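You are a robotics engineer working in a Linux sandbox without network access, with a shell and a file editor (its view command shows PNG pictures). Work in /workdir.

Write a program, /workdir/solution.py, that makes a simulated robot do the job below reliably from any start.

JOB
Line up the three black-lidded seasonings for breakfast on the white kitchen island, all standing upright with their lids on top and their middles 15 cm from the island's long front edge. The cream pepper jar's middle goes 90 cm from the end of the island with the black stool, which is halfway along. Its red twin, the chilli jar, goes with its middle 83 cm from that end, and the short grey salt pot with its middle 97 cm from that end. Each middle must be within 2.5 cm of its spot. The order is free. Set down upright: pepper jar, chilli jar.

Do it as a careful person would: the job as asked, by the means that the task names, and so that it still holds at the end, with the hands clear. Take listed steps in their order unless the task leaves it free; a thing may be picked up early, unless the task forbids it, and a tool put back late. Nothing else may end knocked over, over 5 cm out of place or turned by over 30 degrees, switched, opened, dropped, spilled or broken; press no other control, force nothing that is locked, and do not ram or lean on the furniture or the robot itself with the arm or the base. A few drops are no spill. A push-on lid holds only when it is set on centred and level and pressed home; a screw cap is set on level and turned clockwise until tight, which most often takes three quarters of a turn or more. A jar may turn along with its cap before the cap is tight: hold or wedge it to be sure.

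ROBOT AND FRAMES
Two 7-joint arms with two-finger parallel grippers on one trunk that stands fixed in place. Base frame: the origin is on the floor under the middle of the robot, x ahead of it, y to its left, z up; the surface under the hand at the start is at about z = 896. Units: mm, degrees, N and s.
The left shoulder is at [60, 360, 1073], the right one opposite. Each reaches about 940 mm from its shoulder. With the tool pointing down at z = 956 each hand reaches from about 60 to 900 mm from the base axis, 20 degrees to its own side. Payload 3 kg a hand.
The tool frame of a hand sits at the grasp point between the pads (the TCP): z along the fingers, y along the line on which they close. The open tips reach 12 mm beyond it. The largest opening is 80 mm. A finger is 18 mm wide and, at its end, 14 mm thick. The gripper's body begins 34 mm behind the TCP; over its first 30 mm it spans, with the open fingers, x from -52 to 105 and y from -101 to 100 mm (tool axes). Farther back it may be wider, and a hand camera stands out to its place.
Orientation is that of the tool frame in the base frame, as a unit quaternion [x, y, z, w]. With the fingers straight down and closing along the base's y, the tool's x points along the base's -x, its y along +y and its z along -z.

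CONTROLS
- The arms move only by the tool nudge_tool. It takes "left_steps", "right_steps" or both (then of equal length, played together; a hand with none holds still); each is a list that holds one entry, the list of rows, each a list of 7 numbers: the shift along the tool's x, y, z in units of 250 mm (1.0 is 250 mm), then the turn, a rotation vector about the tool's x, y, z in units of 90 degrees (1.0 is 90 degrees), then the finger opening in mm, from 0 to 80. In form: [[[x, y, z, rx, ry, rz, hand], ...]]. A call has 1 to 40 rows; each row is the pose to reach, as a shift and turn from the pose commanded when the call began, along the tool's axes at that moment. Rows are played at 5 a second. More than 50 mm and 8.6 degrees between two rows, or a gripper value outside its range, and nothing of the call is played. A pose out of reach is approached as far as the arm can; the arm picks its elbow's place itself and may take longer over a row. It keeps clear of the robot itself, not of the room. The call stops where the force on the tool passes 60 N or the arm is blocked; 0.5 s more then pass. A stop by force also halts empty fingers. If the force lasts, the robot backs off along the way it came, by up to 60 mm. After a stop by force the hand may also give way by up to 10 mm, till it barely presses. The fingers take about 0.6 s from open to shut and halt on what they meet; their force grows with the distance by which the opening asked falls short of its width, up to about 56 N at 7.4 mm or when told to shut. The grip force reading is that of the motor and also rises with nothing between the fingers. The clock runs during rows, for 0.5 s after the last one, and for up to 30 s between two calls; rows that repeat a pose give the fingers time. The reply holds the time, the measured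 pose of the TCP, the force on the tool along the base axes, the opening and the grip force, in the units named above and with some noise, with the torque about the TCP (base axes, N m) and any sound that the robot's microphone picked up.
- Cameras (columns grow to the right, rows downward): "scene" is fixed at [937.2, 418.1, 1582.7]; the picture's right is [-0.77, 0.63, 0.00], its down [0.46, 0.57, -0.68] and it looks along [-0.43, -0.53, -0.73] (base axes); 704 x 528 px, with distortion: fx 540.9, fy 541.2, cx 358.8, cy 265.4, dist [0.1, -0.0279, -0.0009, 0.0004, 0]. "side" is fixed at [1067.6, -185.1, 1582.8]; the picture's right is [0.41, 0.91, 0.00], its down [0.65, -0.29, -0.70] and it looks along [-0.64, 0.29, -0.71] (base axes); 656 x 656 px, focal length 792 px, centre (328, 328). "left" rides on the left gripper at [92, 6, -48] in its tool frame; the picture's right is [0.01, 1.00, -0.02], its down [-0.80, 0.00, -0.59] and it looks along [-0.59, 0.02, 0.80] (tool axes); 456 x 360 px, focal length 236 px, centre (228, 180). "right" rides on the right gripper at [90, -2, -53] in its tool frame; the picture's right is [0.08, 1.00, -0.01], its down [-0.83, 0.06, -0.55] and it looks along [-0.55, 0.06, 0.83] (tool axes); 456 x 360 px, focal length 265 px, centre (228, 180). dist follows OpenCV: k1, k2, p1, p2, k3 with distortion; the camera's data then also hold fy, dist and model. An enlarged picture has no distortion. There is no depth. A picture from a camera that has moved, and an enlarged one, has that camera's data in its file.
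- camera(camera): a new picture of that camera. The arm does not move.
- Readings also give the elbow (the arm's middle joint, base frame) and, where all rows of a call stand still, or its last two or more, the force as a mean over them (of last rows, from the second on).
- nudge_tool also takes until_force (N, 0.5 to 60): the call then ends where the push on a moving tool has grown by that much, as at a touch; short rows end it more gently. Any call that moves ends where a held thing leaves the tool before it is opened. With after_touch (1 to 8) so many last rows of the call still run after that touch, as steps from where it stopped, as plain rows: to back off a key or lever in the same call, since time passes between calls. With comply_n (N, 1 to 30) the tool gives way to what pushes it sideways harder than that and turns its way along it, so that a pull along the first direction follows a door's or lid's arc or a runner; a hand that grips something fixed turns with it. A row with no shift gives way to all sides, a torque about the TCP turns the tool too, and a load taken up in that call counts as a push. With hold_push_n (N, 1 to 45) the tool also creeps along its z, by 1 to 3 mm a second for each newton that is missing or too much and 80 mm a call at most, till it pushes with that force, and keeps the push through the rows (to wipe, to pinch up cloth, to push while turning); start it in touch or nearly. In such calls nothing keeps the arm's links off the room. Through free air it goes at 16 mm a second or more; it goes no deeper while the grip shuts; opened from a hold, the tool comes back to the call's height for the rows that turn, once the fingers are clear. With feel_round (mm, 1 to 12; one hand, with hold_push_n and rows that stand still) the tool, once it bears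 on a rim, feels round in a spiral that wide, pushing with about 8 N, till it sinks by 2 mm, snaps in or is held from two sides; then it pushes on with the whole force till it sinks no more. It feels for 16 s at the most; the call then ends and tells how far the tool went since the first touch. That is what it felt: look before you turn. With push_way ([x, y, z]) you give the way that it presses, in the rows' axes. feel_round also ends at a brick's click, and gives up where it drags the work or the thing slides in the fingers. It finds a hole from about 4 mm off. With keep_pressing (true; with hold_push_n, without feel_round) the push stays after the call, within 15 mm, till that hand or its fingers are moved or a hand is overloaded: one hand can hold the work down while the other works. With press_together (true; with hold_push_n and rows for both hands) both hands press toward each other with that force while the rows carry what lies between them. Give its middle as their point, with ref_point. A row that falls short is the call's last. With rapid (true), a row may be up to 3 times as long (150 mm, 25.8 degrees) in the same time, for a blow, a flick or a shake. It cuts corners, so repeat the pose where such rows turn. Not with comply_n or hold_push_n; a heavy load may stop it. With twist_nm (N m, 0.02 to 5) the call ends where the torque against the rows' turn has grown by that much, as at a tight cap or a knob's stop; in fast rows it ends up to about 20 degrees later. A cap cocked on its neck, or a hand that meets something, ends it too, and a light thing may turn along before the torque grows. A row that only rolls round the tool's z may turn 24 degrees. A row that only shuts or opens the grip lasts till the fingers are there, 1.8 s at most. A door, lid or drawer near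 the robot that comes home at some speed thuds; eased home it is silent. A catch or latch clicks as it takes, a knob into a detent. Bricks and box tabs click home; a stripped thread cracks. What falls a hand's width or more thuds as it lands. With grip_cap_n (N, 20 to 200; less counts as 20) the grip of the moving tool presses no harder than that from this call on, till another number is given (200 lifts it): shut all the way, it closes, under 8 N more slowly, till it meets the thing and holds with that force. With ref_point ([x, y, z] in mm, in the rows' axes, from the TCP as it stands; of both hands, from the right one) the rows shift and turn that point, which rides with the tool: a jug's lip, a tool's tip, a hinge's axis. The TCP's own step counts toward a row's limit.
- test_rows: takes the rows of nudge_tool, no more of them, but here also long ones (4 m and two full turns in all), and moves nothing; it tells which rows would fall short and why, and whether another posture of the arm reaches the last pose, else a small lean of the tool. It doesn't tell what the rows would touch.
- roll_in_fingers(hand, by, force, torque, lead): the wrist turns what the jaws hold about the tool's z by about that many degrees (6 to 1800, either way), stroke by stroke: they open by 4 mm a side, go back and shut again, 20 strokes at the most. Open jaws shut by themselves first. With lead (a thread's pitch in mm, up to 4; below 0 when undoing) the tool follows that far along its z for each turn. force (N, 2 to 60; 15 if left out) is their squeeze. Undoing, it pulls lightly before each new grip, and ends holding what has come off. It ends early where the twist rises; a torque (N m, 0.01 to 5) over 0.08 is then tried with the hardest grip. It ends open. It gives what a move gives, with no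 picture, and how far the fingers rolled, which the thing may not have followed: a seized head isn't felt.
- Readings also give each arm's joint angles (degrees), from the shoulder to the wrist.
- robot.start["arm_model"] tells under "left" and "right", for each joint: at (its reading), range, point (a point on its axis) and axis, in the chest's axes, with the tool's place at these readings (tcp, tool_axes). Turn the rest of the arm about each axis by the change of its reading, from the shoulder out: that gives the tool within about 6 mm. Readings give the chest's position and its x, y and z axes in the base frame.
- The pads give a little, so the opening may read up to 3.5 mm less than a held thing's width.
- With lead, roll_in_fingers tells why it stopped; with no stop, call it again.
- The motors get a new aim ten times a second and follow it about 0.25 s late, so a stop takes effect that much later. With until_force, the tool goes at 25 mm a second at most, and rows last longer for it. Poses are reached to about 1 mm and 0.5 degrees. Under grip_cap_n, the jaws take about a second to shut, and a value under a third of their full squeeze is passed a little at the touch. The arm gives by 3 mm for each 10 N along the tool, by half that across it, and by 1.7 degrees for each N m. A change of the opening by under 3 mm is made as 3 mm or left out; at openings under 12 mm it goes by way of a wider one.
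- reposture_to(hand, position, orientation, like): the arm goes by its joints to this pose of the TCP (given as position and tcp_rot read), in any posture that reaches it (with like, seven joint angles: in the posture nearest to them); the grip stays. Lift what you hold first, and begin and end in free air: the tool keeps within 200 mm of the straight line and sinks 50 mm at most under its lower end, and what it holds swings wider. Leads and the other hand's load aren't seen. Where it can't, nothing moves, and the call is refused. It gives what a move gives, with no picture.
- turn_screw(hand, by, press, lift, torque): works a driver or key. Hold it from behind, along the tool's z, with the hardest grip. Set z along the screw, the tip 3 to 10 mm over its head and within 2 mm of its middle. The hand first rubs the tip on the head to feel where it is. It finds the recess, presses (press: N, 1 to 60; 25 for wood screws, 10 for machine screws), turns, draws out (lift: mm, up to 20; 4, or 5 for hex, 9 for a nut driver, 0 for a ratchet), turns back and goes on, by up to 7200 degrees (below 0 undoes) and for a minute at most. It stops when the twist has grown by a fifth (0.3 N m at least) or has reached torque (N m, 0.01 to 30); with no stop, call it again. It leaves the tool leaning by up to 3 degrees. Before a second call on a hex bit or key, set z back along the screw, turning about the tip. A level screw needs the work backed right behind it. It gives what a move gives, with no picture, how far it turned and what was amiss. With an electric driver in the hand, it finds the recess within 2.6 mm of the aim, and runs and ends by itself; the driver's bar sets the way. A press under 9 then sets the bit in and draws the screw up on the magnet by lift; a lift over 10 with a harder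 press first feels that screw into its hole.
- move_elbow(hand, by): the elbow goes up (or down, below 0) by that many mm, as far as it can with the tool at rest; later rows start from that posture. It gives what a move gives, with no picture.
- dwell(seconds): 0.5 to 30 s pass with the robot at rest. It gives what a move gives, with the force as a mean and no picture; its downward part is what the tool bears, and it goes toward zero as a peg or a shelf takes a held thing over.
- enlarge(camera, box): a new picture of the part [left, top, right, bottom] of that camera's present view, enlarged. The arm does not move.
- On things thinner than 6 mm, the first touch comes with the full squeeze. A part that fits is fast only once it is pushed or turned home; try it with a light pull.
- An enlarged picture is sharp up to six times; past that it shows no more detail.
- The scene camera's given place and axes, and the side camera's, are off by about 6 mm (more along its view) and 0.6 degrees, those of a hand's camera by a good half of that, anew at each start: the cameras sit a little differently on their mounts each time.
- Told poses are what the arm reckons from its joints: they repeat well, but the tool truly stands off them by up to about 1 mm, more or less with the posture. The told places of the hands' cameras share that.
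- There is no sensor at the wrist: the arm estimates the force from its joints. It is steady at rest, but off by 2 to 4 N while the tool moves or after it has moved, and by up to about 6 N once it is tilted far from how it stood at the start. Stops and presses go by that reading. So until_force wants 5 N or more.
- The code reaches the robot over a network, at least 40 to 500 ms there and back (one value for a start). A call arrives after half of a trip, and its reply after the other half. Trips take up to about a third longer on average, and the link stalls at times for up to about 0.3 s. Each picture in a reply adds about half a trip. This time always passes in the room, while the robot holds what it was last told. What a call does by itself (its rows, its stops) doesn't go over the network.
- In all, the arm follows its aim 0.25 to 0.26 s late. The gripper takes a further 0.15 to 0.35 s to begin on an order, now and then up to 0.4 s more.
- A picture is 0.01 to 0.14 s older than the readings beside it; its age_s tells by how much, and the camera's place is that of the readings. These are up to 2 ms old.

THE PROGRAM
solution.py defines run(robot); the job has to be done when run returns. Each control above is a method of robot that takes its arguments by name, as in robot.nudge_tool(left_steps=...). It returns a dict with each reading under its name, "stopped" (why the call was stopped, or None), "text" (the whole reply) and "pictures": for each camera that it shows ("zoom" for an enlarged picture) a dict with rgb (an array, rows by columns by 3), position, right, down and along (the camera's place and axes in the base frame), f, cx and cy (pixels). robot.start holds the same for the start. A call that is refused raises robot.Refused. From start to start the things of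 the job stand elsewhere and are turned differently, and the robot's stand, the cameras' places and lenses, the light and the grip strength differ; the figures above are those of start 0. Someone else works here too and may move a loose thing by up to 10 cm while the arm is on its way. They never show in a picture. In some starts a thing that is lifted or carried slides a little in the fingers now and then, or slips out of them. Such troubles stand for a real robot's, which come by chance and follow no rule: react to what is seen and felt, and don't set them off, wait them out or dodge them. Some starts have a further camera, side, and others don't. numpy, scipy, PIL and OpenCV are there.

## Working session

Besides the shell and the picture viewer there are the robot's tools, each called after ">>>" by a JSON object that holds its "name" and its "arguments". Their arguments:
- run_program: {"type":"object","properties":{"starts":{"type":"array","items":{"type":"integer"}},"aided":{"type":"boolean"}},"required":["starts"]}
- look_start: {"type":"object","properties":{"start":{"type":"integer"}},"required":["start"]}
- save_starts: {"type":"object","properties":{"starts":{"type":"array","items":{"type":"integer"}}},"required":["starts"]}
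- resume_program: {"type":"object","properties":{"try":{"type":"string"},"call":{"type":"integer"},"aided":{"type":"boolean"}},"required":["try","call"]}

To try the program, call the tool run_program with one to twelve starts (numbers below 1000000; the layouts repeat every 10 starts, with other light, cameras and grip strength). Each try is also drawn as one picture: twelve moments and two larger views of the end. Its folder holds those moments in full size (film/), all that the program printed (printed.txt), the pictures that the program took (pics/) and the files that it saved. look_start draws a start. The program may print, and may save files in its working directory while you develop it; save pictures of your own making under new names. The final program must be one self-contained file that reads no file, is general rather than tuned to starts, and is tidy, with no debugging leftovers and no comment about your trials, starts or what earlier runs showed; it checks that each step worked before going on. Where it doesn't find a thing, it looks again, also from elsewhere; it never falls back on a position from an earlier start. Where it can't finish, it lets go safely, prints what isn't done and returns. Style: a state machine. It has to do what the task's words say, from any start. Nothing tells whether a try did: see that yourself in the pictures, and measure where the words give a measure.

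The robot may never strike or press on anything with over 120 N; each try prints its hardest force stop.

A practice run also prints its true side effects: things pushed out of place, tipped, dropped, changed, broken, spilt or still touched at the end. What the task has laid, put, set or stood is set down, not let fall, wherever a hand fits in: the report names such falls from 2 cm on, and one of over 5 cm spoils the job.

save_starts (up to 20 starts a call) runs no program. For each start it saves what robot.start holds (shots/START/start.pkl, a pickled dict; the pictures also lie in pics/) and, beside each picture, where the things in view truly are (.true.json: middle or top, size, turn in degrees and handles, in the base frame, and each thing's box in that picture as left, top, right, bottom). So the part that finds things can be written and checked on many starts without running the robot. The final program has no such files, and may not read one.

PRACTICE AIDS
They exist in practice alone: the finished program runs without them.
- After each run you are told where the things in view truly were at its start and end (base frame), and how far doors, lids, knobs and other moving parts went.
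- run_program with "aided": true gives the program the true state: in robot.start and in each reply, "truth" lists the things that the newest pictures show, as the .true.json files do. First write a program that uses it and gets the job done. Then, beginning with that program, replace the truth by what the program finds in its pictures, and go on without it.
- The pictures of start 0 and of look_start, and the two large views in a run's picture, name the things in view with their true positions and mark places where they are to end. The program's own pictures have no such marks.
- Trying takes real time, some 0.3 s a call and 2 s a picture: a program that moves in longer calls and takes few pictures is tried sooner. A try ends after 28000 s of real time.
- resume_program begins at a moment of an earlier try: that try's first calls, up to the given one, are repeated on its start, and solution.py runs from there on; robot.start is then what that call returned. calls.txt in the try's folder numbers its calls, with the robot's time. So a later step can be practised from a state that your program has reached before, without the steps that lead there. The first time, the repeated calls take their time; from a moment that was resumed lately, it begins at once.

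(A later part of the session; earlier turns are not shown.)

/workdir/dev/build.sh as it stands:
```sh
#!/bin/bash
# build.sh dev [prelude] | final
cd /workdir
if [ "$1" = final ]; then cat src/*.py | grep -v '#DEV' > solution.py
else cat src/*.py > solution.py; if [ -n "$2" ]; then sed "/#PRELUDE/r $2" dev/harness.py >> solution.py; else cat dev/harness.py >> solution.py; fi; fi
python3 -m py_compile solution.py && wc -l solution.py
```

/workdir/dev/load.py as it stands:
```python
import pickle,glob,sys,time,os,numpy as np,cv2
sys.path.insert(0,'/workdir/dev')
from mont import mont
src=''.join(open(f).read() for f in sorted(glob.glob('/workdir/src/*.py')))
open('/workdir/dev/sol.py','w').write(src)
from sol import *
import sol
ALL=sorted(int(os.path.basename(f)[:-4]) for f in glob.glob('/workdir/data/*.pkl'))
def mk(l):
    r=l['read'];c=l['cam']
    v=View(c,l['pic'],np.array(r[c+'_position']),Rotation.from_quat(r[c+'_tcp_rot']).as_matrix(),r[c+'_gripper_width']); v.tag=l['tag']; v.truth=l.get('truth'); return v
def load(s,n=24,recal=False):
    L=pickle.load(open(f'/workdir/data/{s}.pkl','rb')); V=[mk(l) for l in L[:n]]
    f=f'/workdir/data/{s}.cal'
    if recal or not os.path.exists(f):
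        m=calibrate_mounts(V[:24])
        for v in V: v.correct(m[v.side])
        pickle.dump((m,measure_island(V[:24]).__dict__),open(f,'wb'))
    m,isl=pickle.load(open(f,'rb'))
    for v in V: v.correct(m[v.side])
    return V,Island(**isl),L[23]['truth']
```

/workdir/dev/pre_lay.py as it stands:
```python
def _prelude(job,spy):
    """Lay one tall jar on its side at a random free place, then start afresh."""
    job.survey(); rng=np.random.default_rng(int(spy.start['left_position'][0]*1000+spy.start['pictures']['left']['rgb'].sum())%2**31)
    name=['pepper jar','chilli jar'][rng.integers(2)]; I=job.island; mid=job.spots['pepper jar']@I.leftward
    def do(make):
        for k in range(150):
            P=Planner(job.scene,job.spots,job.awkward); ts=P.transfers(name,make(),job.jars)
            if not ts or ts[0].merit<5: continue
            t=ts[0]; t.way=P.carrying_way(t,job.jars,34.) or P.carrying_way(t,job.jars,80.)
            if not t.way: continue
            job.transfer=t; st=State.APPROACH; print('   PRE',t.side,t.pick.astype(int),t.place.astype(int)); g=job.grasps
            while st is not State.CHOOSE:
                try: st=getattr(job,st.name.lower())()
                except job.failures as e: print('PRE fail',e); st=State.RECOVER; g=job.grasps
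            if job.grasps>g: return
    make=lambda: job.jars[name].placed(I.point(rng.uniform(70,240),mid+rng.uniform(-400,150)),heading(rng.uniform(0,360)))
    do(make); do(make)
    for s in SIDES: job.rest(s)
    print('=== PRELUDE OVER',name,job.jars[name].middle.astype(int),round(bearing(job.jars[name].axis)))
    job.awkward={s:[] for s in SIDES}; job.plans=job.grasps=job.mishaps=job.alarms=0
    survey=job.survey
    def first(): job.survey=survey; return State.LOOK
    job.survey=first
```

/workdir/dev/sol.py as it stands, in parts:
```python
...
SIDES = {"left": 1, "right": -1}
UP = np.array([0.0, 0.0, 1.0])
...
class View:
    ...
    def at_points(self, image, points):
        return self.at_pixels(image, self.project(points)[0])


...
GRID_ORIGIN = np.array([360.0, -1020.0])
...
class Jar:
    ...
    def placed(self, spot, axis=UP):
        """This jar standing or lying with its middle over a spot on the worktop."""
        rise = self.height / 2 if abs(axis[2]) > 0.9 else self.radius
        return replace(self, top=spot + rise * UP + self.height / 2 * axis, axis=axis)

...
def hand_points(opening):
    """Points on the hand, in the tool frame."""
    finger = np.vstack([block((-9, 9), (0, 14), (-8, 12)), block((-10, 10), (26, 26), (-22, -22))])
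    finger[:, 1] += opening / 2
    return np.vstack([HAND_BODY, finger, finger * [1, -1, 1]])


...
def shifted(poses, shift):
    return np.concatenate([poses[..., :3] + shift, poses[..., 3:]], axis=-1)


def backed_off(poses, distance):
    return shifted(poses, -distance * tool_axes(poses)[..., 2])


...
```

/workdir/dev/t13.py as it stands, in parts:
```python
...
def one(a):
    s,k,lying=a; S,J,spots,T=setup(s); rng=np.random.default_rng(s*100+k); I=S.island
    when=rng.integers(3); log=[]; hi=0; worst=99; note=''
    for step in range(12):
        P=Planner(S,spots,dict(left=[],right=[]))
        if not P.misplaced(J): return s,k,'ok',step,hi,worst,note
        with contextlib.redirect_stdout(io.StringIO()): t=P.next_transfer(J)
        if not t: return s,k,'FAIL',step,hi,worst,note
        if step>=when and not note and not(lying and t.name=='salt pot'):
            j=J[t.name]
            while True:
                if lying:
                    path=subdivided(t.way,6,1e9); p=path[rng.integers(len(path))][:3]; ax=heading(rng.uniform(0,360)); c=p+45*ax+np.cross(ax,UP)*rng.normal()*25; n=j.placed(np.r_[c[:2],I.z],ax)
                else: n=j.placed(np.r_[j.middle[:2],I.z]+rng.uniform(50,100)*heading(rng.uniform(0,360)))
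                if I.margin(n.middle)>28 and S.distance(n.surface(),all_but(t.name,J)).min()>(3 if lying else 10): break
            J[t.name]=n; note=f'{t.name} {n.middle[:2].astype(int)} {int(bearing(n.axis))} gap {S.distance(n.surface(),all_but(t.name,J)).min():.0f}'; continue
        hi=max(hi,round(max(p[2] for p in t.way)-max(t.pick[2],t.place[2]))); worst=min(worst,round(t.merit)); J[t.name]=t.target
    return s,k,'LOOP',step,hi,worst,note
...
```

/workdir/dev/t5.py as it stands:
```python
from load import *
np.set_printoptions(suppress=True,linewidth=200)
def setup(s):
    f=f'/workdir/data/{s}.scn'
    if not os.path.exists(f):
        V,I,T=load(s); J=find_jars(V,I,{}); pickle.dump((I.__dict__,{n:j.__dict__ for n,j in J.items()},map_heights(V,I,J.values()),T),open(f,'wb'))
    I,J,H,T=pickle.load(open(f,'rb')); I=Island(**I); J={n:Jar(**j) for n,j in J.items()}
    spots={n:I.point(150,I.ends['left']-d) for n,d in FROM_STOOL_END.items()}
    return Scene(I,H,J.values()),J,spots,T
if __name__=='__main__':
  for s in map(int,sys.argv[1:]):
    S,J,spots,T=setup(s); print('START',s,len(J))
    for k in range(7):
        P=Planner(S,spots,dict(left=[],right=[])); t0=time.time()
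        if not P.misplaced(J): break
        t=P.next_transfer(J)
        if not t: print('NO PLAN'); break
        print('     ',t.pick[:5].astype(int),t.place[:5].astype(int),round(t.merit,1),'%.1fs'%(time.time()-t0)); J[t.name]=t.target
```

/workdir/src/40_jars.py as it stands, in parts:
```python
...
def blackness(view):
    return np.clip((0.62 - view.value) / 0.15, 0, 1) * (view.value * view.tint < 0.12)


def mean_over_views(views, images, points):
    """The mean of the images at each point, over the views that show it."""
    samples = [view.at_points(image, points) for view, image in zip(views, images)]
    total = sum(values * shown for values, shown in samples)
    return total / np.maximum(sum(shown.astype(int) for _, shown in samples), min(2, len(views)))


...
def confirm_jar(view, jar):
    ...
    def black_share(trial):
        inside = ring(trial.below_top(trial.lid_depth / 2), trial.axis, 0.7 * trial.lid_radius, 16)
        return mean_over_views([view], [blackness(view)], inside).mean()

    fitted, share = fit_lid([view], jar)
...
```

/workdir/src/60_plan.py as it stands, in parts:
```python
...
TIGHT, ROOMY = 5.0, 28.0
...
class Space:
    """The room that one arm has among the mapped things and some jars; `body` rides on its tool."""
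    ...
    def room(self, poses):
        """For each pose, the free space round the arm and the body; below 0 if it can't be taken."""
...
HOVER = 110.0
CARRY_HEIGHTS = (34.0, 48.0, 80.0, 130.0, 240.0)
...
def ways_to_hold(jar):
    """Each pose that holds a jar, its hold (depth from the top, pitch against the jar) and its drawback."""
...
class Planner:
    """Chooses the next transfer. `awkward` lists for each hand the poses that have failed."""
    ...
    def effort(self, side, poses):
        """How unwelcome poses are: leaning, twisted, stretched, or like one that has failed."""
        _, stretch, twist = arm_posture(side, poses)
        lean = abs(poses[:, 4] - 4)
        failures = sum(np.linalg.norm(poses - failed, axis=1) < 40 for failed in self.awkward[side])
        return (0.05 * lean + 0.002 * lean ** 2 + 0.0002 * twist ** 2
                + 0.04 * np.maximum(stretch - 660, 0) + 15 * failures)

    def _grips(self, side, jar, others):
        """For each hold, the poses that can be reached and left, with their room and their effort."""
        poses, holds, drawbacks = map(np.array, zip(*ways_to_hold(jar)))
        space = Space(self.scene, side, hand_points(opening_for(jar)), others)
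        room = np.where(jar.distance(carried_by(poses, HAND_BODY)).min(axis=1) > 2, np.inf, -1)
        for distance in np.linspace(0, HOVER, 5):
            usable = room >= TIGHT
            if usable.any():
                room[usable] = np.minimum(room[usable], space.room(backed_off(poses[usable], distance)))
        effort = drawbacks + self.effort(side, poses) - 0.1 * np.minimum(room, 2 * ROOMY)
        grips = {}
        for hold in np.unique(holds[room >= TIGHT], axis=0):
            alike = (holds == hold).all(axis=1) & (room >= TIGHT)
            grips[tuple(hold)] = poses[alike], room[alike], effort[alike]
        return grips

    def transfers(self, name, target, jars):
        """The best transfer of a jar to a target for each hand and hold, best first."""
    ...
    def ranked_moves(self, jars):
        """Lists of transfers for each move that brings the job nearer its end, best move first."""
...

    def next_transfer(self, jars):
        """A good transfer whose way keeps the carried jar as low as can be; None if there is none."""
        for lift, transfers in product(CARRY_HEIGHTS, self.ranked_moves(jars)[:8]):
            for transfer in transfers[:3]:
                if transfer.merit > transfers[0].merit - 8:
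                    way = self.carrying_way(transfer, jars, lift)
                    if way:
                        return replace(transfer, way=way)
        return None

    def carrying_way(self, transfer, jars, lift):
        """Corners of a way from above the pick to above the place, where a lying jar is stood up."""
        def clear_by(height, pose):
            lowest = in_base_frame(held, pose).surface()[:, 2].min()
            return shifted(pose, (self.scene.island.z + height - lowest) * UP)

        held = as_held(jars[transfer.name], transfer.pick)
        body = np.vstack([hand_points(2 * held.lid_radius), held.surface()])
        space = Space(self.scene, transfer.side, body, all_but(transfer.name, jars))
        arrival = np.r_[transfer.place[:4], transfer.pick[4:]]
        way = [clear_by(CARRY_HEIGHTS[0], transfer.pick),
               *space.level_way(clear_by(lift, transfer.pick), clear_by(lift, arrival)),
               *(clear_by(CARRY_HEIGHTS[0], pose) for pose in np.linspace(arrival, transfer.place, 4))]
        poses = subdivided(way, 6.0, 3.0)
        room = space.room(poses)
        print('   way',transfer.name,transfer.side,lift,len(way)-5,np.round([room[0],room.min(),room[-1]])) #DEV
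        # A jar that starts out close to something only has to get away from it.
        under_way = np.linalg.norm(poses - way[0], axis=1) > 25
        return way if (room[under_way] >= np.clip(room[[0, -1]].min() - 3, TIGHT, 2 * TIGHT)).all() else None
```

```bash
cd /workdir && python3 - <<'E'
def sub(f,a,b,n=1):
    s=open(f).read(); assert a in s,(f,a); open(f,'w').write(s.replace(a,b))
def between(f,a,b,new):
    s=open(f).read(); i=s.index(a); j=s.index(b,i) if b else len(s); open(f,'w').write(s[:i]+new+s[j:])
f='src/60_plan.py'
sub(f,'''        for distance in np.linspace(0, HOVER, 5):
            usable = room >= TIGHT
            if usable.any():
                room[usable] = np.minimum(room[usable], space.room(backed_off(poses[usable], distance)))
''','''        for stage in (*np.linspace(poses, backed_off(poses, HOVER), 5), shifted(poses, CARRY_HEIGHTS[1] * UP)):
            usable = room >= TIGHT
            if usable.any():
                room[usable] = np.minimum(room[usable], space.room(stage[usable]))
''')
sub(f,'0.04 * np.maximum(stretch - 660, 0)','0.001 * np.maximum(stretch - 640, 0) ** 2')
between(f,'    def next_transfer','    def carrying_way','''    def next_transfer(self, jars):
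        """A good transfer whose way keeps the carried jar as low as can be.

        If none has a way, gives None and notes their poses as awkward, so that others come up next time.
        """
        options = [transfer for transfers in self.ranked_moves(jars)[:8] for transfer in transfers[:3]
                   if transfer.merit > transfers[0].merit - 8]
        for lift, transfer in product(CARRY_HEIGHTS, options):
            way = self.carrying_way(transfer, jars, lift)
            if way:
                return replace(transfer, way=way)
        for transfer in options:
            self.awkward[transfer.side] += [transfer.pick, transfer.place]
        return None

''')
f='dev/t13.py'
sub(f,"when=rng","aw=dict(left=[],right=[]); fails=0; when=rng")
sub(f,"P=Planner(S,spots,dict(left=[],right=[]))","P=Planner(S,spots,aw)")
sub(f,"        if not t: return s","        if not t and fails<3: fails+=1; continue\n        if not t: return s")
E
cd dev; export OMP_NUM_THREADS=1 OPENBLAS_NUM_THREADS=1; python3 t5.py 27 & cat > t16.py <<'E'
from t5 import *
for s,moved in ((23,{'salt pot':(884,42)}),(23,{'salt pot':(908,12)})):
  S,J,spots,T=setup(s)
  for n,p in moved.items():
    j=J[n].placed(np.r_[p,S.island.z]); poses,holds,_=map(np.array,zip(*ways_to_hold(j)))
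    for side in SIDES:
        r=Space(S,side,hand_points(80),()).room(poses); k=np.argsort(-r)[:3]; print(p,side,[(poses[i,2:5].astype(int).tolist(),round(r[i])) for i in k])
  i,k=((np.array([880,60])-GRID_ORIGIN)/6).astype(int)
print(S.heights[i-4:i+14:2,k-30:k+24:2].astype(int))
E
python3 t16.py; wait
```

```text
(884, 42) left [([918, -200, -30], 0), ([918, -200, -40], 0), ([918, -200, -50], 0)]
(884, 42) right [([918, -220, 0], -1), ([918, -220, 10], -1), ([918, -220, 20], -1)]
(908, 12) left [([918, -220, 0], -1), ([918, -220, 10], -1), ([918, -220, 20], -1)]
(908, 12) right [([918, -220, 0], -1), ([918, -220, 10], -1), ([918, -220, 20], -1)]
[[  0   0   0   0   0   0   0   0   0   0   0   0   0   0   0   0   0   0   0   0   0   0   0   0   0   0   0]
 [  0   0   0   0   0   0   0   0   0   0   0   0   0   0   0   0   0   0   0   0  42  30  18  60   0   0   0]
 [  0   0   0   0   0   0   0   0   0   0   0   0   0   0   0   0   0   0   0  48  60  78  72  66  60  48   0]
 [  0   0   0   0   0   0   0   0   0   0   0   0   0   0   0   0   0   0  36  42  48  24   0  60  60  78  66]
 [  0   0   0   0   0   0   0   0   0   0   0   0   0   0   0   0   0   0  48   0  18  24  36   0  72  66  72]
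 [  0   0   0 114   0   0   0 108   0   0   0   0   0   0   0   0   0   0  60   0  24  42  36  90   0   0  66]
 [  0   0   0   0  96  96   0 120   0   0   0   0   0   0   0   0   0   0  48   0  18  30  36  24   0   0  72]
 [  0   0   0   0   0   0   0   0   0   0   0   0   0   0   0   0   0   0   0   0   0   0  18  18   0  60  48]
 [  0   0 114   0   0   0   0   0   0   0   0   0   0   0   0   0   0   0   0   0   0   0   0   0   0  54   0]]
START 27 3
   way salt pot left 34.0 3 [32. 30. 37.]
      [820 238 933 -10  20] [ 702 -183  933  -10   20] 24.4 2.3s
   way chilli jar right 34.0 4 [88. 24. 80.]
      [ 656 -437  987    0    0] [719 -44 987  10   0] 38.4 1.0s
   way pepper jar right 34.0 5 [89. 19. 19.]
      [ 585 -259  987   40   10] [ 711 -114  987   60   10] 35.2 0.4s
```

```bash
cd /workdir && python3 - <<'E'
def sub(f,a,b,n=1):
    s=open(f).read(); assert a in s,(f,a); open(f,'w').write(s.replace(a,b))
sub('src/40_jars.py','''        return mean_over_views([view], [blackness(view)], inside).mean()
''','''        black, shown = view.at_points(blackness(view), inside)
        return black[shown].mean() if shown.any() else 1.0
''')
sub('dev/pre_lay.py','''    survey=job.survey
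''','''    orig=ways_to_hold; at=job.jars[name].middle; mode=rng.integers(3); print('MODE',mode)
    def forced(jar):
        for pose,hold,d in orig(jar):
            if not jar.upright and np.linalg.norm(jar.middle-at)<15: d+=60*[d<15,hold[0]<60,abs(hold[0]-45)>10][mode]
            yield pose,hold,d
    globals()['ways_to_hold']=forced
    survey=job.survey
''')
E
dev/build.sh dev dev/pre_lay.py
```

```text
1509 solution.py
```

>>> {"name": "run_program", "arguments": {"starts": [51,53,54,55,57,59], "aided": true}}

```text
start 51: the program ran to its end; ended at 1525 s after 846 calls; force stops 0; side effects: chilli jar tipped; picture: runs/011_start51/film.png
truly, at the start (base frame, mm): white pepper jar middle [603.0, -413.0, 939.0], turned 99.0 degrees; island front top [683.0, -22.0, 894.0], turned -180.0 degrees; chilli jar middle [677.0, -197.0, 939.0], turned 11.0 degrees; salt pot middle [603.0, 342.0, 913.0], turned -94.0 degrees; book middle [661.0, -586.0, 988.0], turned -125.0 degrees; teaspoon middle [874.0, 246.0, 901.0], turned -132.0 degrees; tea cup middle [844.0, 414.0, 929.0], turned -149.0 degrees; used capsule bowl middle [873.0, -5.0, 919.0], turned -130.0 degrees; water jug middle [915.0, -339.0, 998.0], turned -97.0 degrees; drinking glass middle [909.0, -131.0, 949.0], turned -180.0 degrees; long life milk carton middle [1051.0, 282.0, 995.0], turned -144.0 degrees
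truly, at the end (base frame, mm): white pepper jar middle [603.0, -413.0, 939.0], turned 99.0 degrees; island front top [683.0, -22.0, 894.0], turned -180.0 degrees; chilli jar middle [699.0, -263.0, 916.0], turned 0.0 degrees; salt pot middle [602.0, 343.0, 913.0], turned -97.0 degrees; book middle [661.0, -586.0, 988.0], turned -125.0 degrees
truly, parts that move: boil key slides from 0 (shut) to 2 (open) mm: -0 at the start, -0 to -0 on the way, -0 at the end; pour key slides from 0 (shut) to 2 (open) mm: -0 at the start, -0 to -0 on the way, -0 at the end

start 53: the program ran to its end; ended at 664 s after 346 calls; force stops 0; side effects: none; picture: runs/011_start53/film.png
truly, at the start (base frame, mm): white pepper jar middle [759.0, -107.0, 940.0], turned -98.0 degrees; island front top [705.0, 30.0, 893.0], turned -176.0 degrees; chilli jar middle [854.0, -307.0, 940.0], turned 172.0 degrees; salt pot middle [827.0, -10.0, 913.0], turned -152.0 degrees; seaweed box middle [678.0, 285.0, 978.0], turned 61.0 degrees; used capsule bowl middle [918.0, 141.0, 919.0], turned 164.0 degrees; barley tea box middle [822.0, -439.0, 973.0], turned -108.0 degrees; tea cup middle [872.0, 392.0, 928.0], turned 176.0 degrees; teaspoon middle [953.0, 273.0, 901.0], turned -153.0 degrees
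truly, at the end (base frame, mm): white pepper jar middle [729.0, 33.0, 940.0], turned -99.0 degrees; island front top [705.0, 30.0, 893.0], turned -176.0 degrees; chilli jar middle [725.0, 100.0, 940.0], turned 92.0 degrees; salt pot middle [735.0, -40.0, 913.0], turned 178.0 degrees; seaweed box middle [678.0, 285.0, 978.0], turned 61.0 degrees
truly, parts that move: boil key slides from 0 (shut) to 2 (open) mm: -0 at the start, -0 to -0 on the way, -0 at the end; pour key slides from 0 (shut) to 2 (open) mm: -0 at the start, -0 to -0 on the way, -0 at the end; capsule lid turns from 0 (shut) to 105 (open) degrees: -0 at the start, -0 to -0 on the way, -0 at the end; egg steamer lid turns from 0 (shut) to 100 (open) degrees: -0 at the start, -0 to -0 on the way, -0 at the end

start 54: the program ran to its end; ended at 427 s after 236 calls; force stops 0; side effects: none; picture: runs/011_start54/film.png
truly, at the start (base frame, mm): white pepper jar middle [728.0, -154.0, 941.0], turned 151.0 degrees; island front top [689.0, 5.0, 896.0], turned -179.0 degrees; chilli jar middle [771.0, -382.0, 941.0], turned 85.0 degrees; salt pot middle [620.0, 445.0, 915.0], turned -79.0 degrees; tea cup middle [818.0, 369.0, 931.0], turned -157.0 degrees; teaspoon middle [886.0, 291.0, 902.0], turned -118.0 degrees; lid middle [1017.0, 305.0, 1096.0], turned -148.0 degrees; used capsule bowl middle [922.0, 76.0, 921.0], turned 153.0 degrees; long life milk carton middle [1017.0, 305.0, 997.0], turned -148.0 degrees
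truly, at the end (base frame, mm): white pepper jar middle [713.0, 7.0, 941.0], turned 161.0 degrees; island front top [689.0, 5.0, 896.0], turned -179.0 degrees; chilli jar middle [710.0, 76.0, 941.0], turned -45.0 degrees; salt pot middle [713.0, -64.0, 915.0], turned -100.0 degrees
truly, parts that move: boil key slides from 0 (shut) to 2 (open) mm: -0 at the start, -0 to -0 on the way, -0 at the end; pour key slides from 0 (shut) to 2 (open) mm: -0 at the start, -0 to -0 on the way, -0 at the end; capsule lid turns from 0 (shut) to 105 (open) degrees: -0 at the start, -0 to -0 on the way, -0 at the end; egg steamer start key slides from 0 (shut) to 2 (open) mm: -0 at the start, -0 to -0 on the way, -0 at the end

start 55: the program crashed; ended at 45 s after 39 calls; force stops 0; side effects: none; picture: runs/011_start55/film.png
truly, at the start (base frame, mm): white pepper jar middle [833.0, -261.0, 941.0], turned -149.0 degrees; island front top [709.0, 117.0, 896.0], turned -174.0 degrees; chilli jar middle [677.0, -240.0, 941.0], turned -91.0 degrees; salt pot middle [574.0, 437.0, 916.0], turned -88.0 degrees
truly, at the end (base frame, mm): white pepper jar middle [833.0, -261.0, 941.0], turned -149.0 degrees; island front top [709.0, 117.0, 896.0], turned -174.0 degrees; chilli jar middle [677.0, -240.0, 941.0], turned -91.0 degrees; salt pot middle [574.0, 437.0, 916.0], turned -88.0 degrees; water jug middle [939.0, -161.0, 1001.0], turned -79.0 degrees; used capsule bowl middle [918.0, 232.0, 922.0], turned 170.0 degrees; drinking glass middle [945.0, 31.0, 951.0], turned -174.0 degrees; sealing collar middle [1153.0, -17.0, 1184.0], slid to 0.0 (shut 0.0, open 34.0); lid middle [1020.0, 471.0, 1097.0], turned -84.0 degrees; dryer sheets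 box middle [755.0, -464.0, 966.0], turned -170.0 degrees
truly, parts that move: boil key slides from 0 (shut) to 2 (open) mm: -0 at the start, -0 to -0 on the way, -0 at the end; pour key slides from 0 (shut) to 2 (open) mm: -0 at the start, -0 to -0 on the way, -0 at the end; sealing collar slides from 0 (shut) to 34 (open) mm: 0 at the start, 0 to 0 on the way, 0 at the end
Traceback (most recent call last):
  File "solution.py", line 1504, in run
    job=_prelude(job,spy) or job; spy.job=job
        ~~~~~~~~^^^^^^^^^
  File "solution.py", line 1474, in _prelude
    name=['pepper jar','chilli jar'][rng.integers(2)]; I=job.island; mid=job.spots['pepper jar']@I.leftward
                                                                         ~~~~~~~~~^^^^^^^^^^^^^^
TypeError: 'NoneType' object is not subscriptable

start 57: the program crashed; ended at 445 s after 258 calls; force stops 0; side effects: chilli jar tipped; picture: runs/011_start57/film.png
truly, at the start (base frame, mm): white pepper jar middle [586.0, -259.0, 954.0], turned -61.0 degrees; island front top [687.0, -112.0, 908.0], turned 173.0 degrees; chilli jar middle [657.0, -437.0, 954.0], turned -81.0 degrees; salt pot middle [820.0, 237.0, 928.0], turned -125.0 degrees; teaspoon middle [888.0, 115.0, 914.0], turned -170.0 degrees; seafood noodle cup middle [697.0, 436.0, 960.0], turned -3.0 degrees
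truly, at the end (base frame, mm): white pepper jar middle [586.0, -259.0, 954.0], turned -61.0 degrees; island front top [687.0, -112.0, 908.0], turned 173.0 degrees; chilli jar middle [643.0, -488.0, 930.0], turned -158.0 degrees; salt pot middle [820.0, 237.0, 928.0], turned -125.0 degrees; lid middle [1083.0, 146.0, 1109.0], turned -91.0 degrees; drinking glass middle [897.0, -248.0, 963.0], turned 173.0 degrees; pour key middle [1106.0, -62.0, 1160.0], slid to -0.0 (shut 0.0, open 2.0); water jug middle [885.0, -417.0, 1013.0], turned -89.0 degrees; sealing collar middle [1101.0, -377.0, 1196.0], slid to 0.0 (shut 0.0, open 34.0); gas valve key middle [1121.0, -371.0, 1285.0], slid to -0.0 (shut 0.0, open 2.0); tea cup middle [944.0, 221.0, 943.0], turned 131.0 degrees; teaspoon middle [888.0, 115.0, 914.0], turned -170.0 degrees; used capsule bowl middle [945.0, -134.0, 933.0], turned 137.0 degrees; boil key middle [1113.0, -2.0, 1160.0], slid to -0.0 (shut 0.0, open 2.0); seafood noodle cup middle [697.0, 436.0, 960.0], turned -3.0 degrees; long life milk carton middle [1083.0, 146.0, 1009.0], turned -91.0 degrees
truly, parts that move: sealing collar slides from 0 (shut) to 34 (open) mm: 0 at the start, 0 to 0 on the way, 0 at the end; gas valve key slides from 0 (shut) to 2 (open) mm: -0 at the start, -0 to -0 on the way, -0 at the end; pour key slides from 0 (shut) to 2 (open) mm: -0 at the start, -0 to -0 on the way, -0 at the end; boil key slides from 0 (shut) to 2 (open) mm: -0 at the start, -0 to -0 on the way, -0 at the end
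Traceback (most recent call last):
  File "solution.py", line 1504, in run
    job=_prelude(job,spy) or job; spy.job=job
        ~~~~~~~~^^^^^^^^^
  File "solution.py", line 1487, in _prelude
    do(make); do(make)
              ~~^^^^^^
  File "solution.py", line 1477, in do
    P=Planner(job.scene,job.spots,job.awkward); ts=P.transfers(name,make(),job.jars)
                                                                    ~~~~^^
  File "solution.py", line 1486, in <lambda>
    make=lambda: job.jars[name].placed(I.point(rng.uniform(70,240),mid+rng.uniform(-400,150)),heading(rng.uniform(0,360)))
                 ~~~~~~~~^^^^^^
KeyError: 'chilli jar'

start 59: the program ran to its end; ended at 1433 s after 756 calls; force stops 0; side effects: white pepper jar tipped; picture: runs/011_start59/film.png
truly, at the start (base frame, mm): white pepper jar middle [637.0, -113.0, 949.0], turned 57.0 degrees; island front top [646.0, -5.0, 903.0], turned 180.0 degrees; chilli jar middle [758.0, -281.0, 949.0], turned -52.0 degrees; salt pot middle [561.0, 409.0, 923.0], turned 111.0 degrees; tea cup middle [796.0, 371.0, 938.0], turned 144.0 degrees; drinking glass middle [871.0, -116.0, 958.0], turned 180.0 degrees; water jug middle [896.0, -391.0, 1008.0], turned -34.0 degrees
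truly, at the end (base frame, mm): white pepper jar middle [564.0, 106.0, 925.0], turned 119.0 degrees; island front top [646.0, -5.0, 903.0], turned 180.0 degrees; chilli jar middle [672.0, 64.0, 949.0], turned -35.0 degrees; salt pot middle [672.0, -78.0, 923.0], turned 100.0 degrees
truly, parts that move: boil key slides from 0 (shut) to 2 (open) mm: -0 at the start, -0 to -0 on the way, -0 at the end; capsule lid turns from 0 (shut) to 105 (open) degrees: -0 at the start, -0 to -0 on the way, -0 at the end; pour key slides from 0 (shut) to 2 (open) mm: -0 at the start, -0 to -0 on the way, -0 at the end; gas valve key slides from 0 (shut) to 2 (open) mm: -0 at the start, -0 to -0 on the way, -0 at the end; egg steamer start key slides from 0 (shut) to 2 (open) mm: -0 at the start, -0 to -0 on the way, -0 at the end
```

```bash
cd /workdir && ls && wc -l src/*.py && ls runs | tail -20 && cat dev/build.sh dev/o.sh dev/pre_lay.py
```

```text
__pycache__
data
dev
pics
runs
shots
solution.py
src
start0
view
   71 src/00_head.py
  129 src/10_view.py
  118 src/20_island.py
   79 src/30_map.py
  210 src/40_jars.py
  198 src/50_arm.py
  328 src/60_plan.py
  310 src/70_job.py
 1443 total
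009_start30
009_start36
010_start23
010_start28
010_start40
010_start41
010_start42
010_start43
010_start44
010_start45
010_start46
010_start47
010_start48
010_start49
011_start51
011_start53
011_start54
011_start55
011_start57
011_start59
#!/bin/bash
# build.sh dev [prelude] | final
cd /workdir
if [ "$1" = final ]; then cat src/*.py | grep -v '#DEV' > solution.py
else cat src/*.py > solution.py; if [ -n "$2" ]; then sed "/#PRELUDE/r $2" dev/harness.py >> solution.py; else cat dev/harness.py >> solution.py; fi; fi
python3 -m py_compile solution.py && wc -l solution.py
#!/bin/bash
for d in "$@"; do echo "== $d"; grep -v -E '^STATE (APPROACH|CHOOSE|SET_DOWN|RELEASE|GRASP|CARRY|SURVEY 0.0|RECOVER|LOOK)|confirm share (1.00|0.[89]).* black (1.00|0.[89])|travel .* ([3-9][0-9]|[0-9]{3})$|touch True -?[012]\.|^Done.* [0-4] mm|way .* 34.0 .*\[ *[0-9]+\. +(1[6-9]|[2-9][0-9]|[0-9]{3})\.|plan .* (2[5-9]|3[0-9])\.[0-9]$|^real' /workdir/runs/$d/out.txt | cut -c1-125 | uniq; done
def _prelude(job,spy):
    """Lay one tall jar on its side at a random free place, then start afresh."""
    job.survey(); rng=np.random.default_rng(int(spy.start['left_position'][0]*1000+spy.start['pictures']['left']['rgb'].sum())%2**31)
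    name=['pepper jar','chilli jar'][rng.integers(2)]; I=job.island; mid=job.spots['pepper jar']@I.leftward
    def do(make):
        for k in range(150):
            P=Planner(job.scene,job.spots,job.awkward); ts=P.transfers(name,make(),job.jars)
            if not ts or ts[0].merit<5: continue
            t=ts[0]; t.way=P.carrying_way(t,job.jars,34.) or P.carrying_way(t,job.jars,80.)
            if not t.way: continue
            job.transfer=t; st=State.APPROACH; print('   PRE',t.side,t.pick.astype(int),t.place.astype(int)); g=job.grasps
            while st is not State.CHOOSE:
                try: st=getattr(job,st.name.lower())()
                except job.failures as e: print('PRE fail',e); st=State.RECOVER; g=job.grasps
            if job.grasps>g: return
    make=lambda: job.jars[name].placed(I.point(rng.uniform(70,240),mid+rng.uniform(-400,150)),heading(rng.uniform(0,360)))
    do(make); do(make)
    for s in SIDES: job.rest(s)
    print('=== PRELUDE OVER',name,job.jars[name].middle.astype(int),round(bearing(job.jars[name].axis)))
    job.awkward={s:[] for s in SIDES}; job.plans=job.grasps=job.mishaps=job.alarms=0
    orig=ways_to_hold; at=job.jars[name].middle; mode=rng.integers(3); print('MODE',mode)
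    def forced(jar):
        for pose,hold,d in orig(jar):
            if not jar.upright and np.linalg.norm(jar.middle-at)<15: d+=60*[d<15,hold[0]<60,abs(hold[0]-45)>10][mode]
            yield pose,hold,d
    globals()['ways_to_hold']=forced
    survey=job.survey
    def first(): job.survey=survey; return State.LOOK
    job.survey=first
```

```bash
cd /workdir && cat src/00_head.py src/10_view.py src/20_island.py
```

```text
"""Line up the chilli jar, the pepper jar and the salt pot along the kitchen island's front edge.

The hand cameras measure the island, find the stool and the seasonings, and map what else stands
there. A state machine (class Job) then moves one seasoning at a time and checks every step.
Lengths are in mm and angles in degrees, in the base frame unless another frame is named.
"""
from contextlib import suppress
from dataclasses import dataclass, replace
from enum import Enum, auto
from functools import cache
from itertools import combinations, permutations, product

import cv2
import numpy as np
from scipy import ndimage
from scipy.optimize import least_squares
from scipy.sparse import coo_matrix
from scipy.sparse.csgraph import dijkstra
from scipy.spatial import cKDTree
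from scipy.spatial.transform import Rotation

# The job.
FROM_FRONT_EDGE = 150.0
FROM_STOOL_END = {"salt pot": 970.0, "chilli jar": 830.0, "pepper jar": 900.0}
TOLERANCE = 25.0
WELL_PLACED = 12.0

SIDES = {"left": 1, "right": -1}
UP = np.array([0.0, 0.0, 1.0])
WIDE_OPEN = 80.0


def unit(vectors):
    return vectors / np.maximum(np.linalg.norm(vectors, axis=-1, keepdims=True), 1e-9)


def heading(angle):
    """The level unit vector at this angle from the base's x axis."""
    return np.array([np.cos(np.radians(angle)), np.sin(np.radians(angle)), 0.0])


def bearing(vector):
    return np.degrees(np.arctan2(vector[..., 1], vector[..., 0]))


def ring(centre, axis, radius, count):
    """Points on a circle round an axis."""
    first = unit(np.cross(axis, [1.0, 0.0, 0.0] if abs(axis[2]) > 0.7 else UP))
    turn = np.linspace(0, 2 * np.pi, count, endpoint=False)[:, None]
    return centre + radius * (np.cos(turn) * first + np.sin(turn) * np.cross(axis, first))


def disc(radius):
    return cv2.getStructuringElement(cv2.MORPH_ELLIPSE, (2 * radius + 1, 2 * radius + 1))


def grown(mask, radius):
    return cv2.dilate(mask.astype(np.uint8), disc(radius)) > 0


def without_lines(mask, radius):
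    """The mask without the parts that are too thin for a disc of this radius."""
    return grown(~grown(~mask, radius), radius)


def without_specks(mask, area):
    """The mask without its regions of fewer pixels than this."""
    _, labels, stats, _ = cv2.connectedComponentsWithStats(mask.astype(np.uint8), connectivity=4)
    return mask & (stats[labels, cv2.CC_STAT_AREA] >= area)


# ------------------------------------------------------------------------------------ pictures

class View:
    """A hand camera's picture, with its colours scaled so that the island's top is (1, 1, 1)."""

    def __init__(self, side, picture, tcp, tool_axes, opening):
        self.side = side
        self.rgb = np.ascontiguousarray(picture["rgb"], np.uint8)
        self.focal = picture["f"]
        self.centre = np.array([picture["cx"], picture["cy"]]) - 0.5
        self.told_position = np.array(picture["position"], float)
        self.told_axes = np.array([picture[name] for name in ("right", "down", "along")], float)
        self.position, self.axes = self.told_position, self.told_axes
        self.visible = ~self._finger_mask(tcp, tool_axes, opening)
        self.colour = self._white_balanced()
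        self.value = self.colour.max(axis=2)
        self.tint = 1 - self.colour.min(axis=2) / np.maximum(self.value, 1e-3)

    def _finger_mask(self, tcp, tool_axes, opening):
        tip = product((-15, 15), (-6, 20), (18,))
        root = product((-18, 18), (-6, 34), (-36,))
        finger = np.array([*tip, *root]) + [0, opening / 2, 0]
        return self.hidden_by([tcp + (finger * [1, sign, 1]) @ tool_axes.T for sign in (-1, 1)], 0)

    def _white_balanced(self):
        smooth = cv2.GaussianBlur(self.rgb.astype(np.float32), (0, 0), 0.7)
        pixels = smooth[self.visible][::5]
        whiteness = pixels.min(axis=1)
        white = np.median(pixels[whiteness >= 0.85 * np.percentile(whiteness, 92)], axis=0)
        return smooth / np.maximum(white, 1)

    def corrected(self, mount):
        """Position and axes, given the mount's error: a shift and a turn in the camera's axes."""
        turn = Rotation.from_rotvec(mount[3:], degrees=True).as_matrix()
        return self.told_position + mount[:3] @ self.told_axes, turn @ self.told_axes

    def correct(self, mount):
        self.position, self.axes = self.corrected(mount)

    def project(self, points):
        """The pixels of points, and their depths."""
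        local = (points - self.position) @ self.axes.T
        depth = np.maximum(local[..., 2], 1.0)
        return local[..., :2] * (self.focal / depth[..., None]) + self.centre, depth

    def local_rays(self, pixels):
        return unit(np.c_[(pixels - self.centre) / self.focal, np.ones(len(pixels))])

    def rays(self, pixels):
        return self.local_rays(pixels) @ self.axes

    def silhouette(self, points):
        """The mask of the points' convex hull."""
        pixels = np.clip(self.project(points)[0], -5000, 5000).round().astype(np.int32)
        mask = np.zeros(self.rgb.shape[:2], np.uint8)
        return cv2.fillConvexPoly(mask, cv2.convexHull(pixels), 1)

    def hidden_by(self, hulls, spread):
        """The mask of the pixels within so many pixels of these convex hulls."""
        mask = np.zeros(self.rgb.shape[:2], np.uint8)
        for points in hulls:
            mask |= self.silhouette(points)
        return grown(mask, spread)

    def at_pixels(self, image, pixels):
        """An image's values at pixels, and which of these the view shows."""
        height, width = self.visible.shape
        column, row = np.rint(pixels[..., 0]), np.rint(pixels[..., 1])
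        inside = (column >= 0) & (column < width) & (row >= 0) & (row < height)
        index = (row * inside).astype(int), (column * inside).astype(int)
        return image[index], inside & self.visible[index]

    def at_points(self, image, points):
        return self.at_pixels(image, self.project(points)[0])


def meet_level(origins, rays, z):
    """Where downward rays meet the level plane at height z."""
    return origins + rays * ((z - origins[..., 2]) / np.minimum(rays[..., 2], -1e-3))[..., None]


def match_features(views):
    """Features that two views share: both views' indices, and the rays in each camera's axes."""
    sift = cv2.SIFT_create(500, contrastThreshold=0.02, enable_precise_upscale=True)
    found = {}
    for index, view in enumerate(views):
        grey = cv2.cvtColor(view.rgb, cv2.COLOR_RGB2GRAY)
        keys, codes = sift.detectAndCompute(grey, view.visible.astype(np.uint8))
        if len(keys) > 2:
            found[index] = view.local_rays(np.array([key.pt for key in keys])), unit(np.sqrt(codes))
    rows = [np.zeros((0, 8))]
    for (i, (rays_i, codes_i)), (j, (rays_j, codes_j)) in combinations(found.items(), 2):
        likeness = codes_i @ codes_j.T
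        partner = likeness.argmax(axis=1)
        second, best = (1 - np.sort(likeness, axis=1)[:, -2:]).T
        sure = (best < 0.64 * second) & (likeness.argmax(axis=0)[partner] == np.arange(len(partner)))
        rows.append(np.c_[np.tile([i, j], (sure.sum(), 1)), rays_i[sure], rays_j[partner[sure]]])
    rows = np.vstack(rows)
    return rows[:, :2].astype(int), rows[:, 2:].reshape(-1, 2, 3)


def calibrate_mounts(views):
    """The error of each hand camera's mount: the one that makes the rays to shared features meet."""
    pairs, local_rays = match_features(views)
    spread = np.tile([3.0, 3.0, 5.0, 0.4, 0.4, 0.4], len(SIDES))

    def by_side(errors):
        return dict(zip(SIDES, errors.reshape(len(SIDES), 6)))

    def misses(errors):
        """By how many pixels the rays of each pair miss each other, and which pairs make sense."""
        cameras = [view.corrected(by_side(errors)[view.side]) for view in views]
        positions, axes = (np.array(part)[pairs] for part in zip(*cameras))
        first, second = np.einsum("nki,nkij->knj", local_rays, axes)
        base, normal = positions[:, 1] - positions[:, 0], np.cross(first, second)
        sine = np.maximum(np.linalg.norm(normal, axis=1), 1e-6)
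        ranges = np.array([(np.cross(base, ray) * normal).sum(axis=1) for ray in (second, first)])
        ranges /= sine ** 2
        miss = views[0].focal * (base * normal).sum(axis=1) / sine / (np.hypot(*ranges) + 1e-6)
        return miss, (abs(miss) < 8) & (ranges > 150).all(axis=0) & (sine > 0.1)

    errors = np.zeros(len(spread))
    usable = misses(errors)[1]
    for noise in (2.0, 0.4):
        errors = least_squares(lambda e: np.r_[misses(e)[0][usable] / noise, 0.7 * e / spread],
                               errors, loss="cauchy", x_scale=spread).x
    return by_side(errors)


# ---------------------------------------------------------------------------------- the island

@dataclass
class Island:
    """The island's top: its height, and its front edge and ends along its own two axes."""
    z: float
    turn: float
    front: float
    ends: dict

    @property
    def inward(self):
        return heading(self.turn)

    @property
    def leftward(self):
        return heading(self.turn + 90)

    def point(self, depth, along):
        return (self.front + depth) * self.inward + along * self.leftward + self.z * UP

    def depth(self, points):
        return points @ self.inward - self.front

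    def margin(self, points):
        """How far points lie inside the front edge and both ends."""
        along = points @ self.leftward
        return np.minimum(self.depth(points),
                          np.minimum(self.ends["left"] - along, along - self.ends["right"]))


def outline_rays(view):
    """Rays to the outline of the largest white region of a view."""
    white = without_lines((view.value > 0.62) & (view.tint < 0.16) & view.visible, 2)
    contours, _ = cv2.findContours(white.astype(np.uint8), cv2.RETR_EXTERNAL, cv2.CHAIN_APPROX_NONE)
    if not contours:
        return np.zeros((0, 3))
    pixels = max(contours, key=cv2.contourArea)[:, 0]
    tangent = unit(np.roll(pixels, -3, axis=0) - np.roll(pixels, 3, axis=0))
    clear = cv2.erode(view.visible.astype(np.uint8), disc(4), borderValue=0) > 0
    rays = view.rays(pixels + 0.5 * tangent[:, ::-1] * [-1, 1])[clear[pixels[:, 1], pixels[:, 0]]]
    return rays[rays[:, 2] < -0.5][::2]


def densest(values, width):
    """How many values the fullest window of this width holds, and its middle."""
    if len(values) == 0:
        return 0, 0.0
    values = np.sort(values)
    counts = np.searchsorted(values, values + width) - np.arange(len(values))
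    return counts.max(), values[counts.argmax()] + width / 2


def measure_island(views):
    """Fit the top's front edge and both ends to the white outlines; None if one isn't seen."""
    outlines = [outline_rays(view) for view in views]
    rays = np.vstack(outlines)
    origins = np.repeat([view.position for view in views], [len(part) for part in outlines], axis=0)

    guesses = []
    for z in np.arange(780.0, 1020.0, 8.0):
        points = meet_level(origins[::2], rays[::2], z)
        guesses += [(*densest(points @ heading(turn), 8), z, turn) for turn in np.arange(-30, 30, 0.5)]
    _, front, z, turn = max(guesses)
    island = Island(z, turn, front, {})

    # Only a camera above the top sees the upper edge of the slab as its outline.
    above = island.depth(origins) > 0
    origins, rays = origins[above], rays[above]

    def misses(trial):
        points = meet_level(origins, rays, trial.z)
        along = points @ trial.leftward
        return np.array([trial.depth(points), *(along - trial.ends[side] for side in SIDES)])

    def unpack(numbers):
        return Island(*numbers[:3], dict(zip(SIDES, numbers[3:])))

    for band in (12.0, 6.0, 4.0):
        points = meet_level(origins, rays, island.z)
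        along = points[abs(island.depth(points) - 170) < 150] @ island.leftward
        for side, sign in SIDES.items():
            island.ends[side] = densest(along[sign * along > 400], band)[1]
        on_edge = abs(misses(island)) < band
        if on_edge.sum(axis=1).min() < 60:
            return None
        island = unpack(least_squares(lambda numbers: misses(unpack(numbers))[on_edge],
                                      [island.z, island.turn, island.front, *island.ends.values()],
                                      loss="soft_l1").x)
    return island


def black_seat_width(views, island, side):
    """The width of the largest patch at seat height beside one end that is black in every view."""
    step = 10
    depth, beyond = np.mgrid[-100:800:step, -100:450:step]
    level = island.point(depth[..., None], island.ends[side] + SIDES[side] * beyond[..., None])
    widest = 0.0
    for drop in (150, 250, 350, 450):
        points = level - drop * UP
        seen, black = np.zeros((2, *depth.shape))
        for view in views:
            value, shown = view.at_points(view.value, points)
            rays = unit(points - view.position)
            shown &= (rays[..., 2] < -0.6) & (island.margin(meet_level(view.position, rays, island.z)) < 0)
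            seen += shown
            black += shown & (value < 0.45) & (value * view.at_points(view.tint, points)[0] < 0.05)
        patch = np.pad((seen >= 2) & (black >= 0.75 * seen), 1)
        widest = max(widest, 2 * step * ndimage.distance_transform_edt(patch).max())
    return widest


def find_stool_end(views, island):
    """The end of the island at which the black stool stands; None if the views don't tell."""
    (narrow, _), (wide, side) = sorted((black_seat_width(views, island, side), side) for side in SIDES)
    return side if wide > 100 and wide > 1.5 * narrow else None
```

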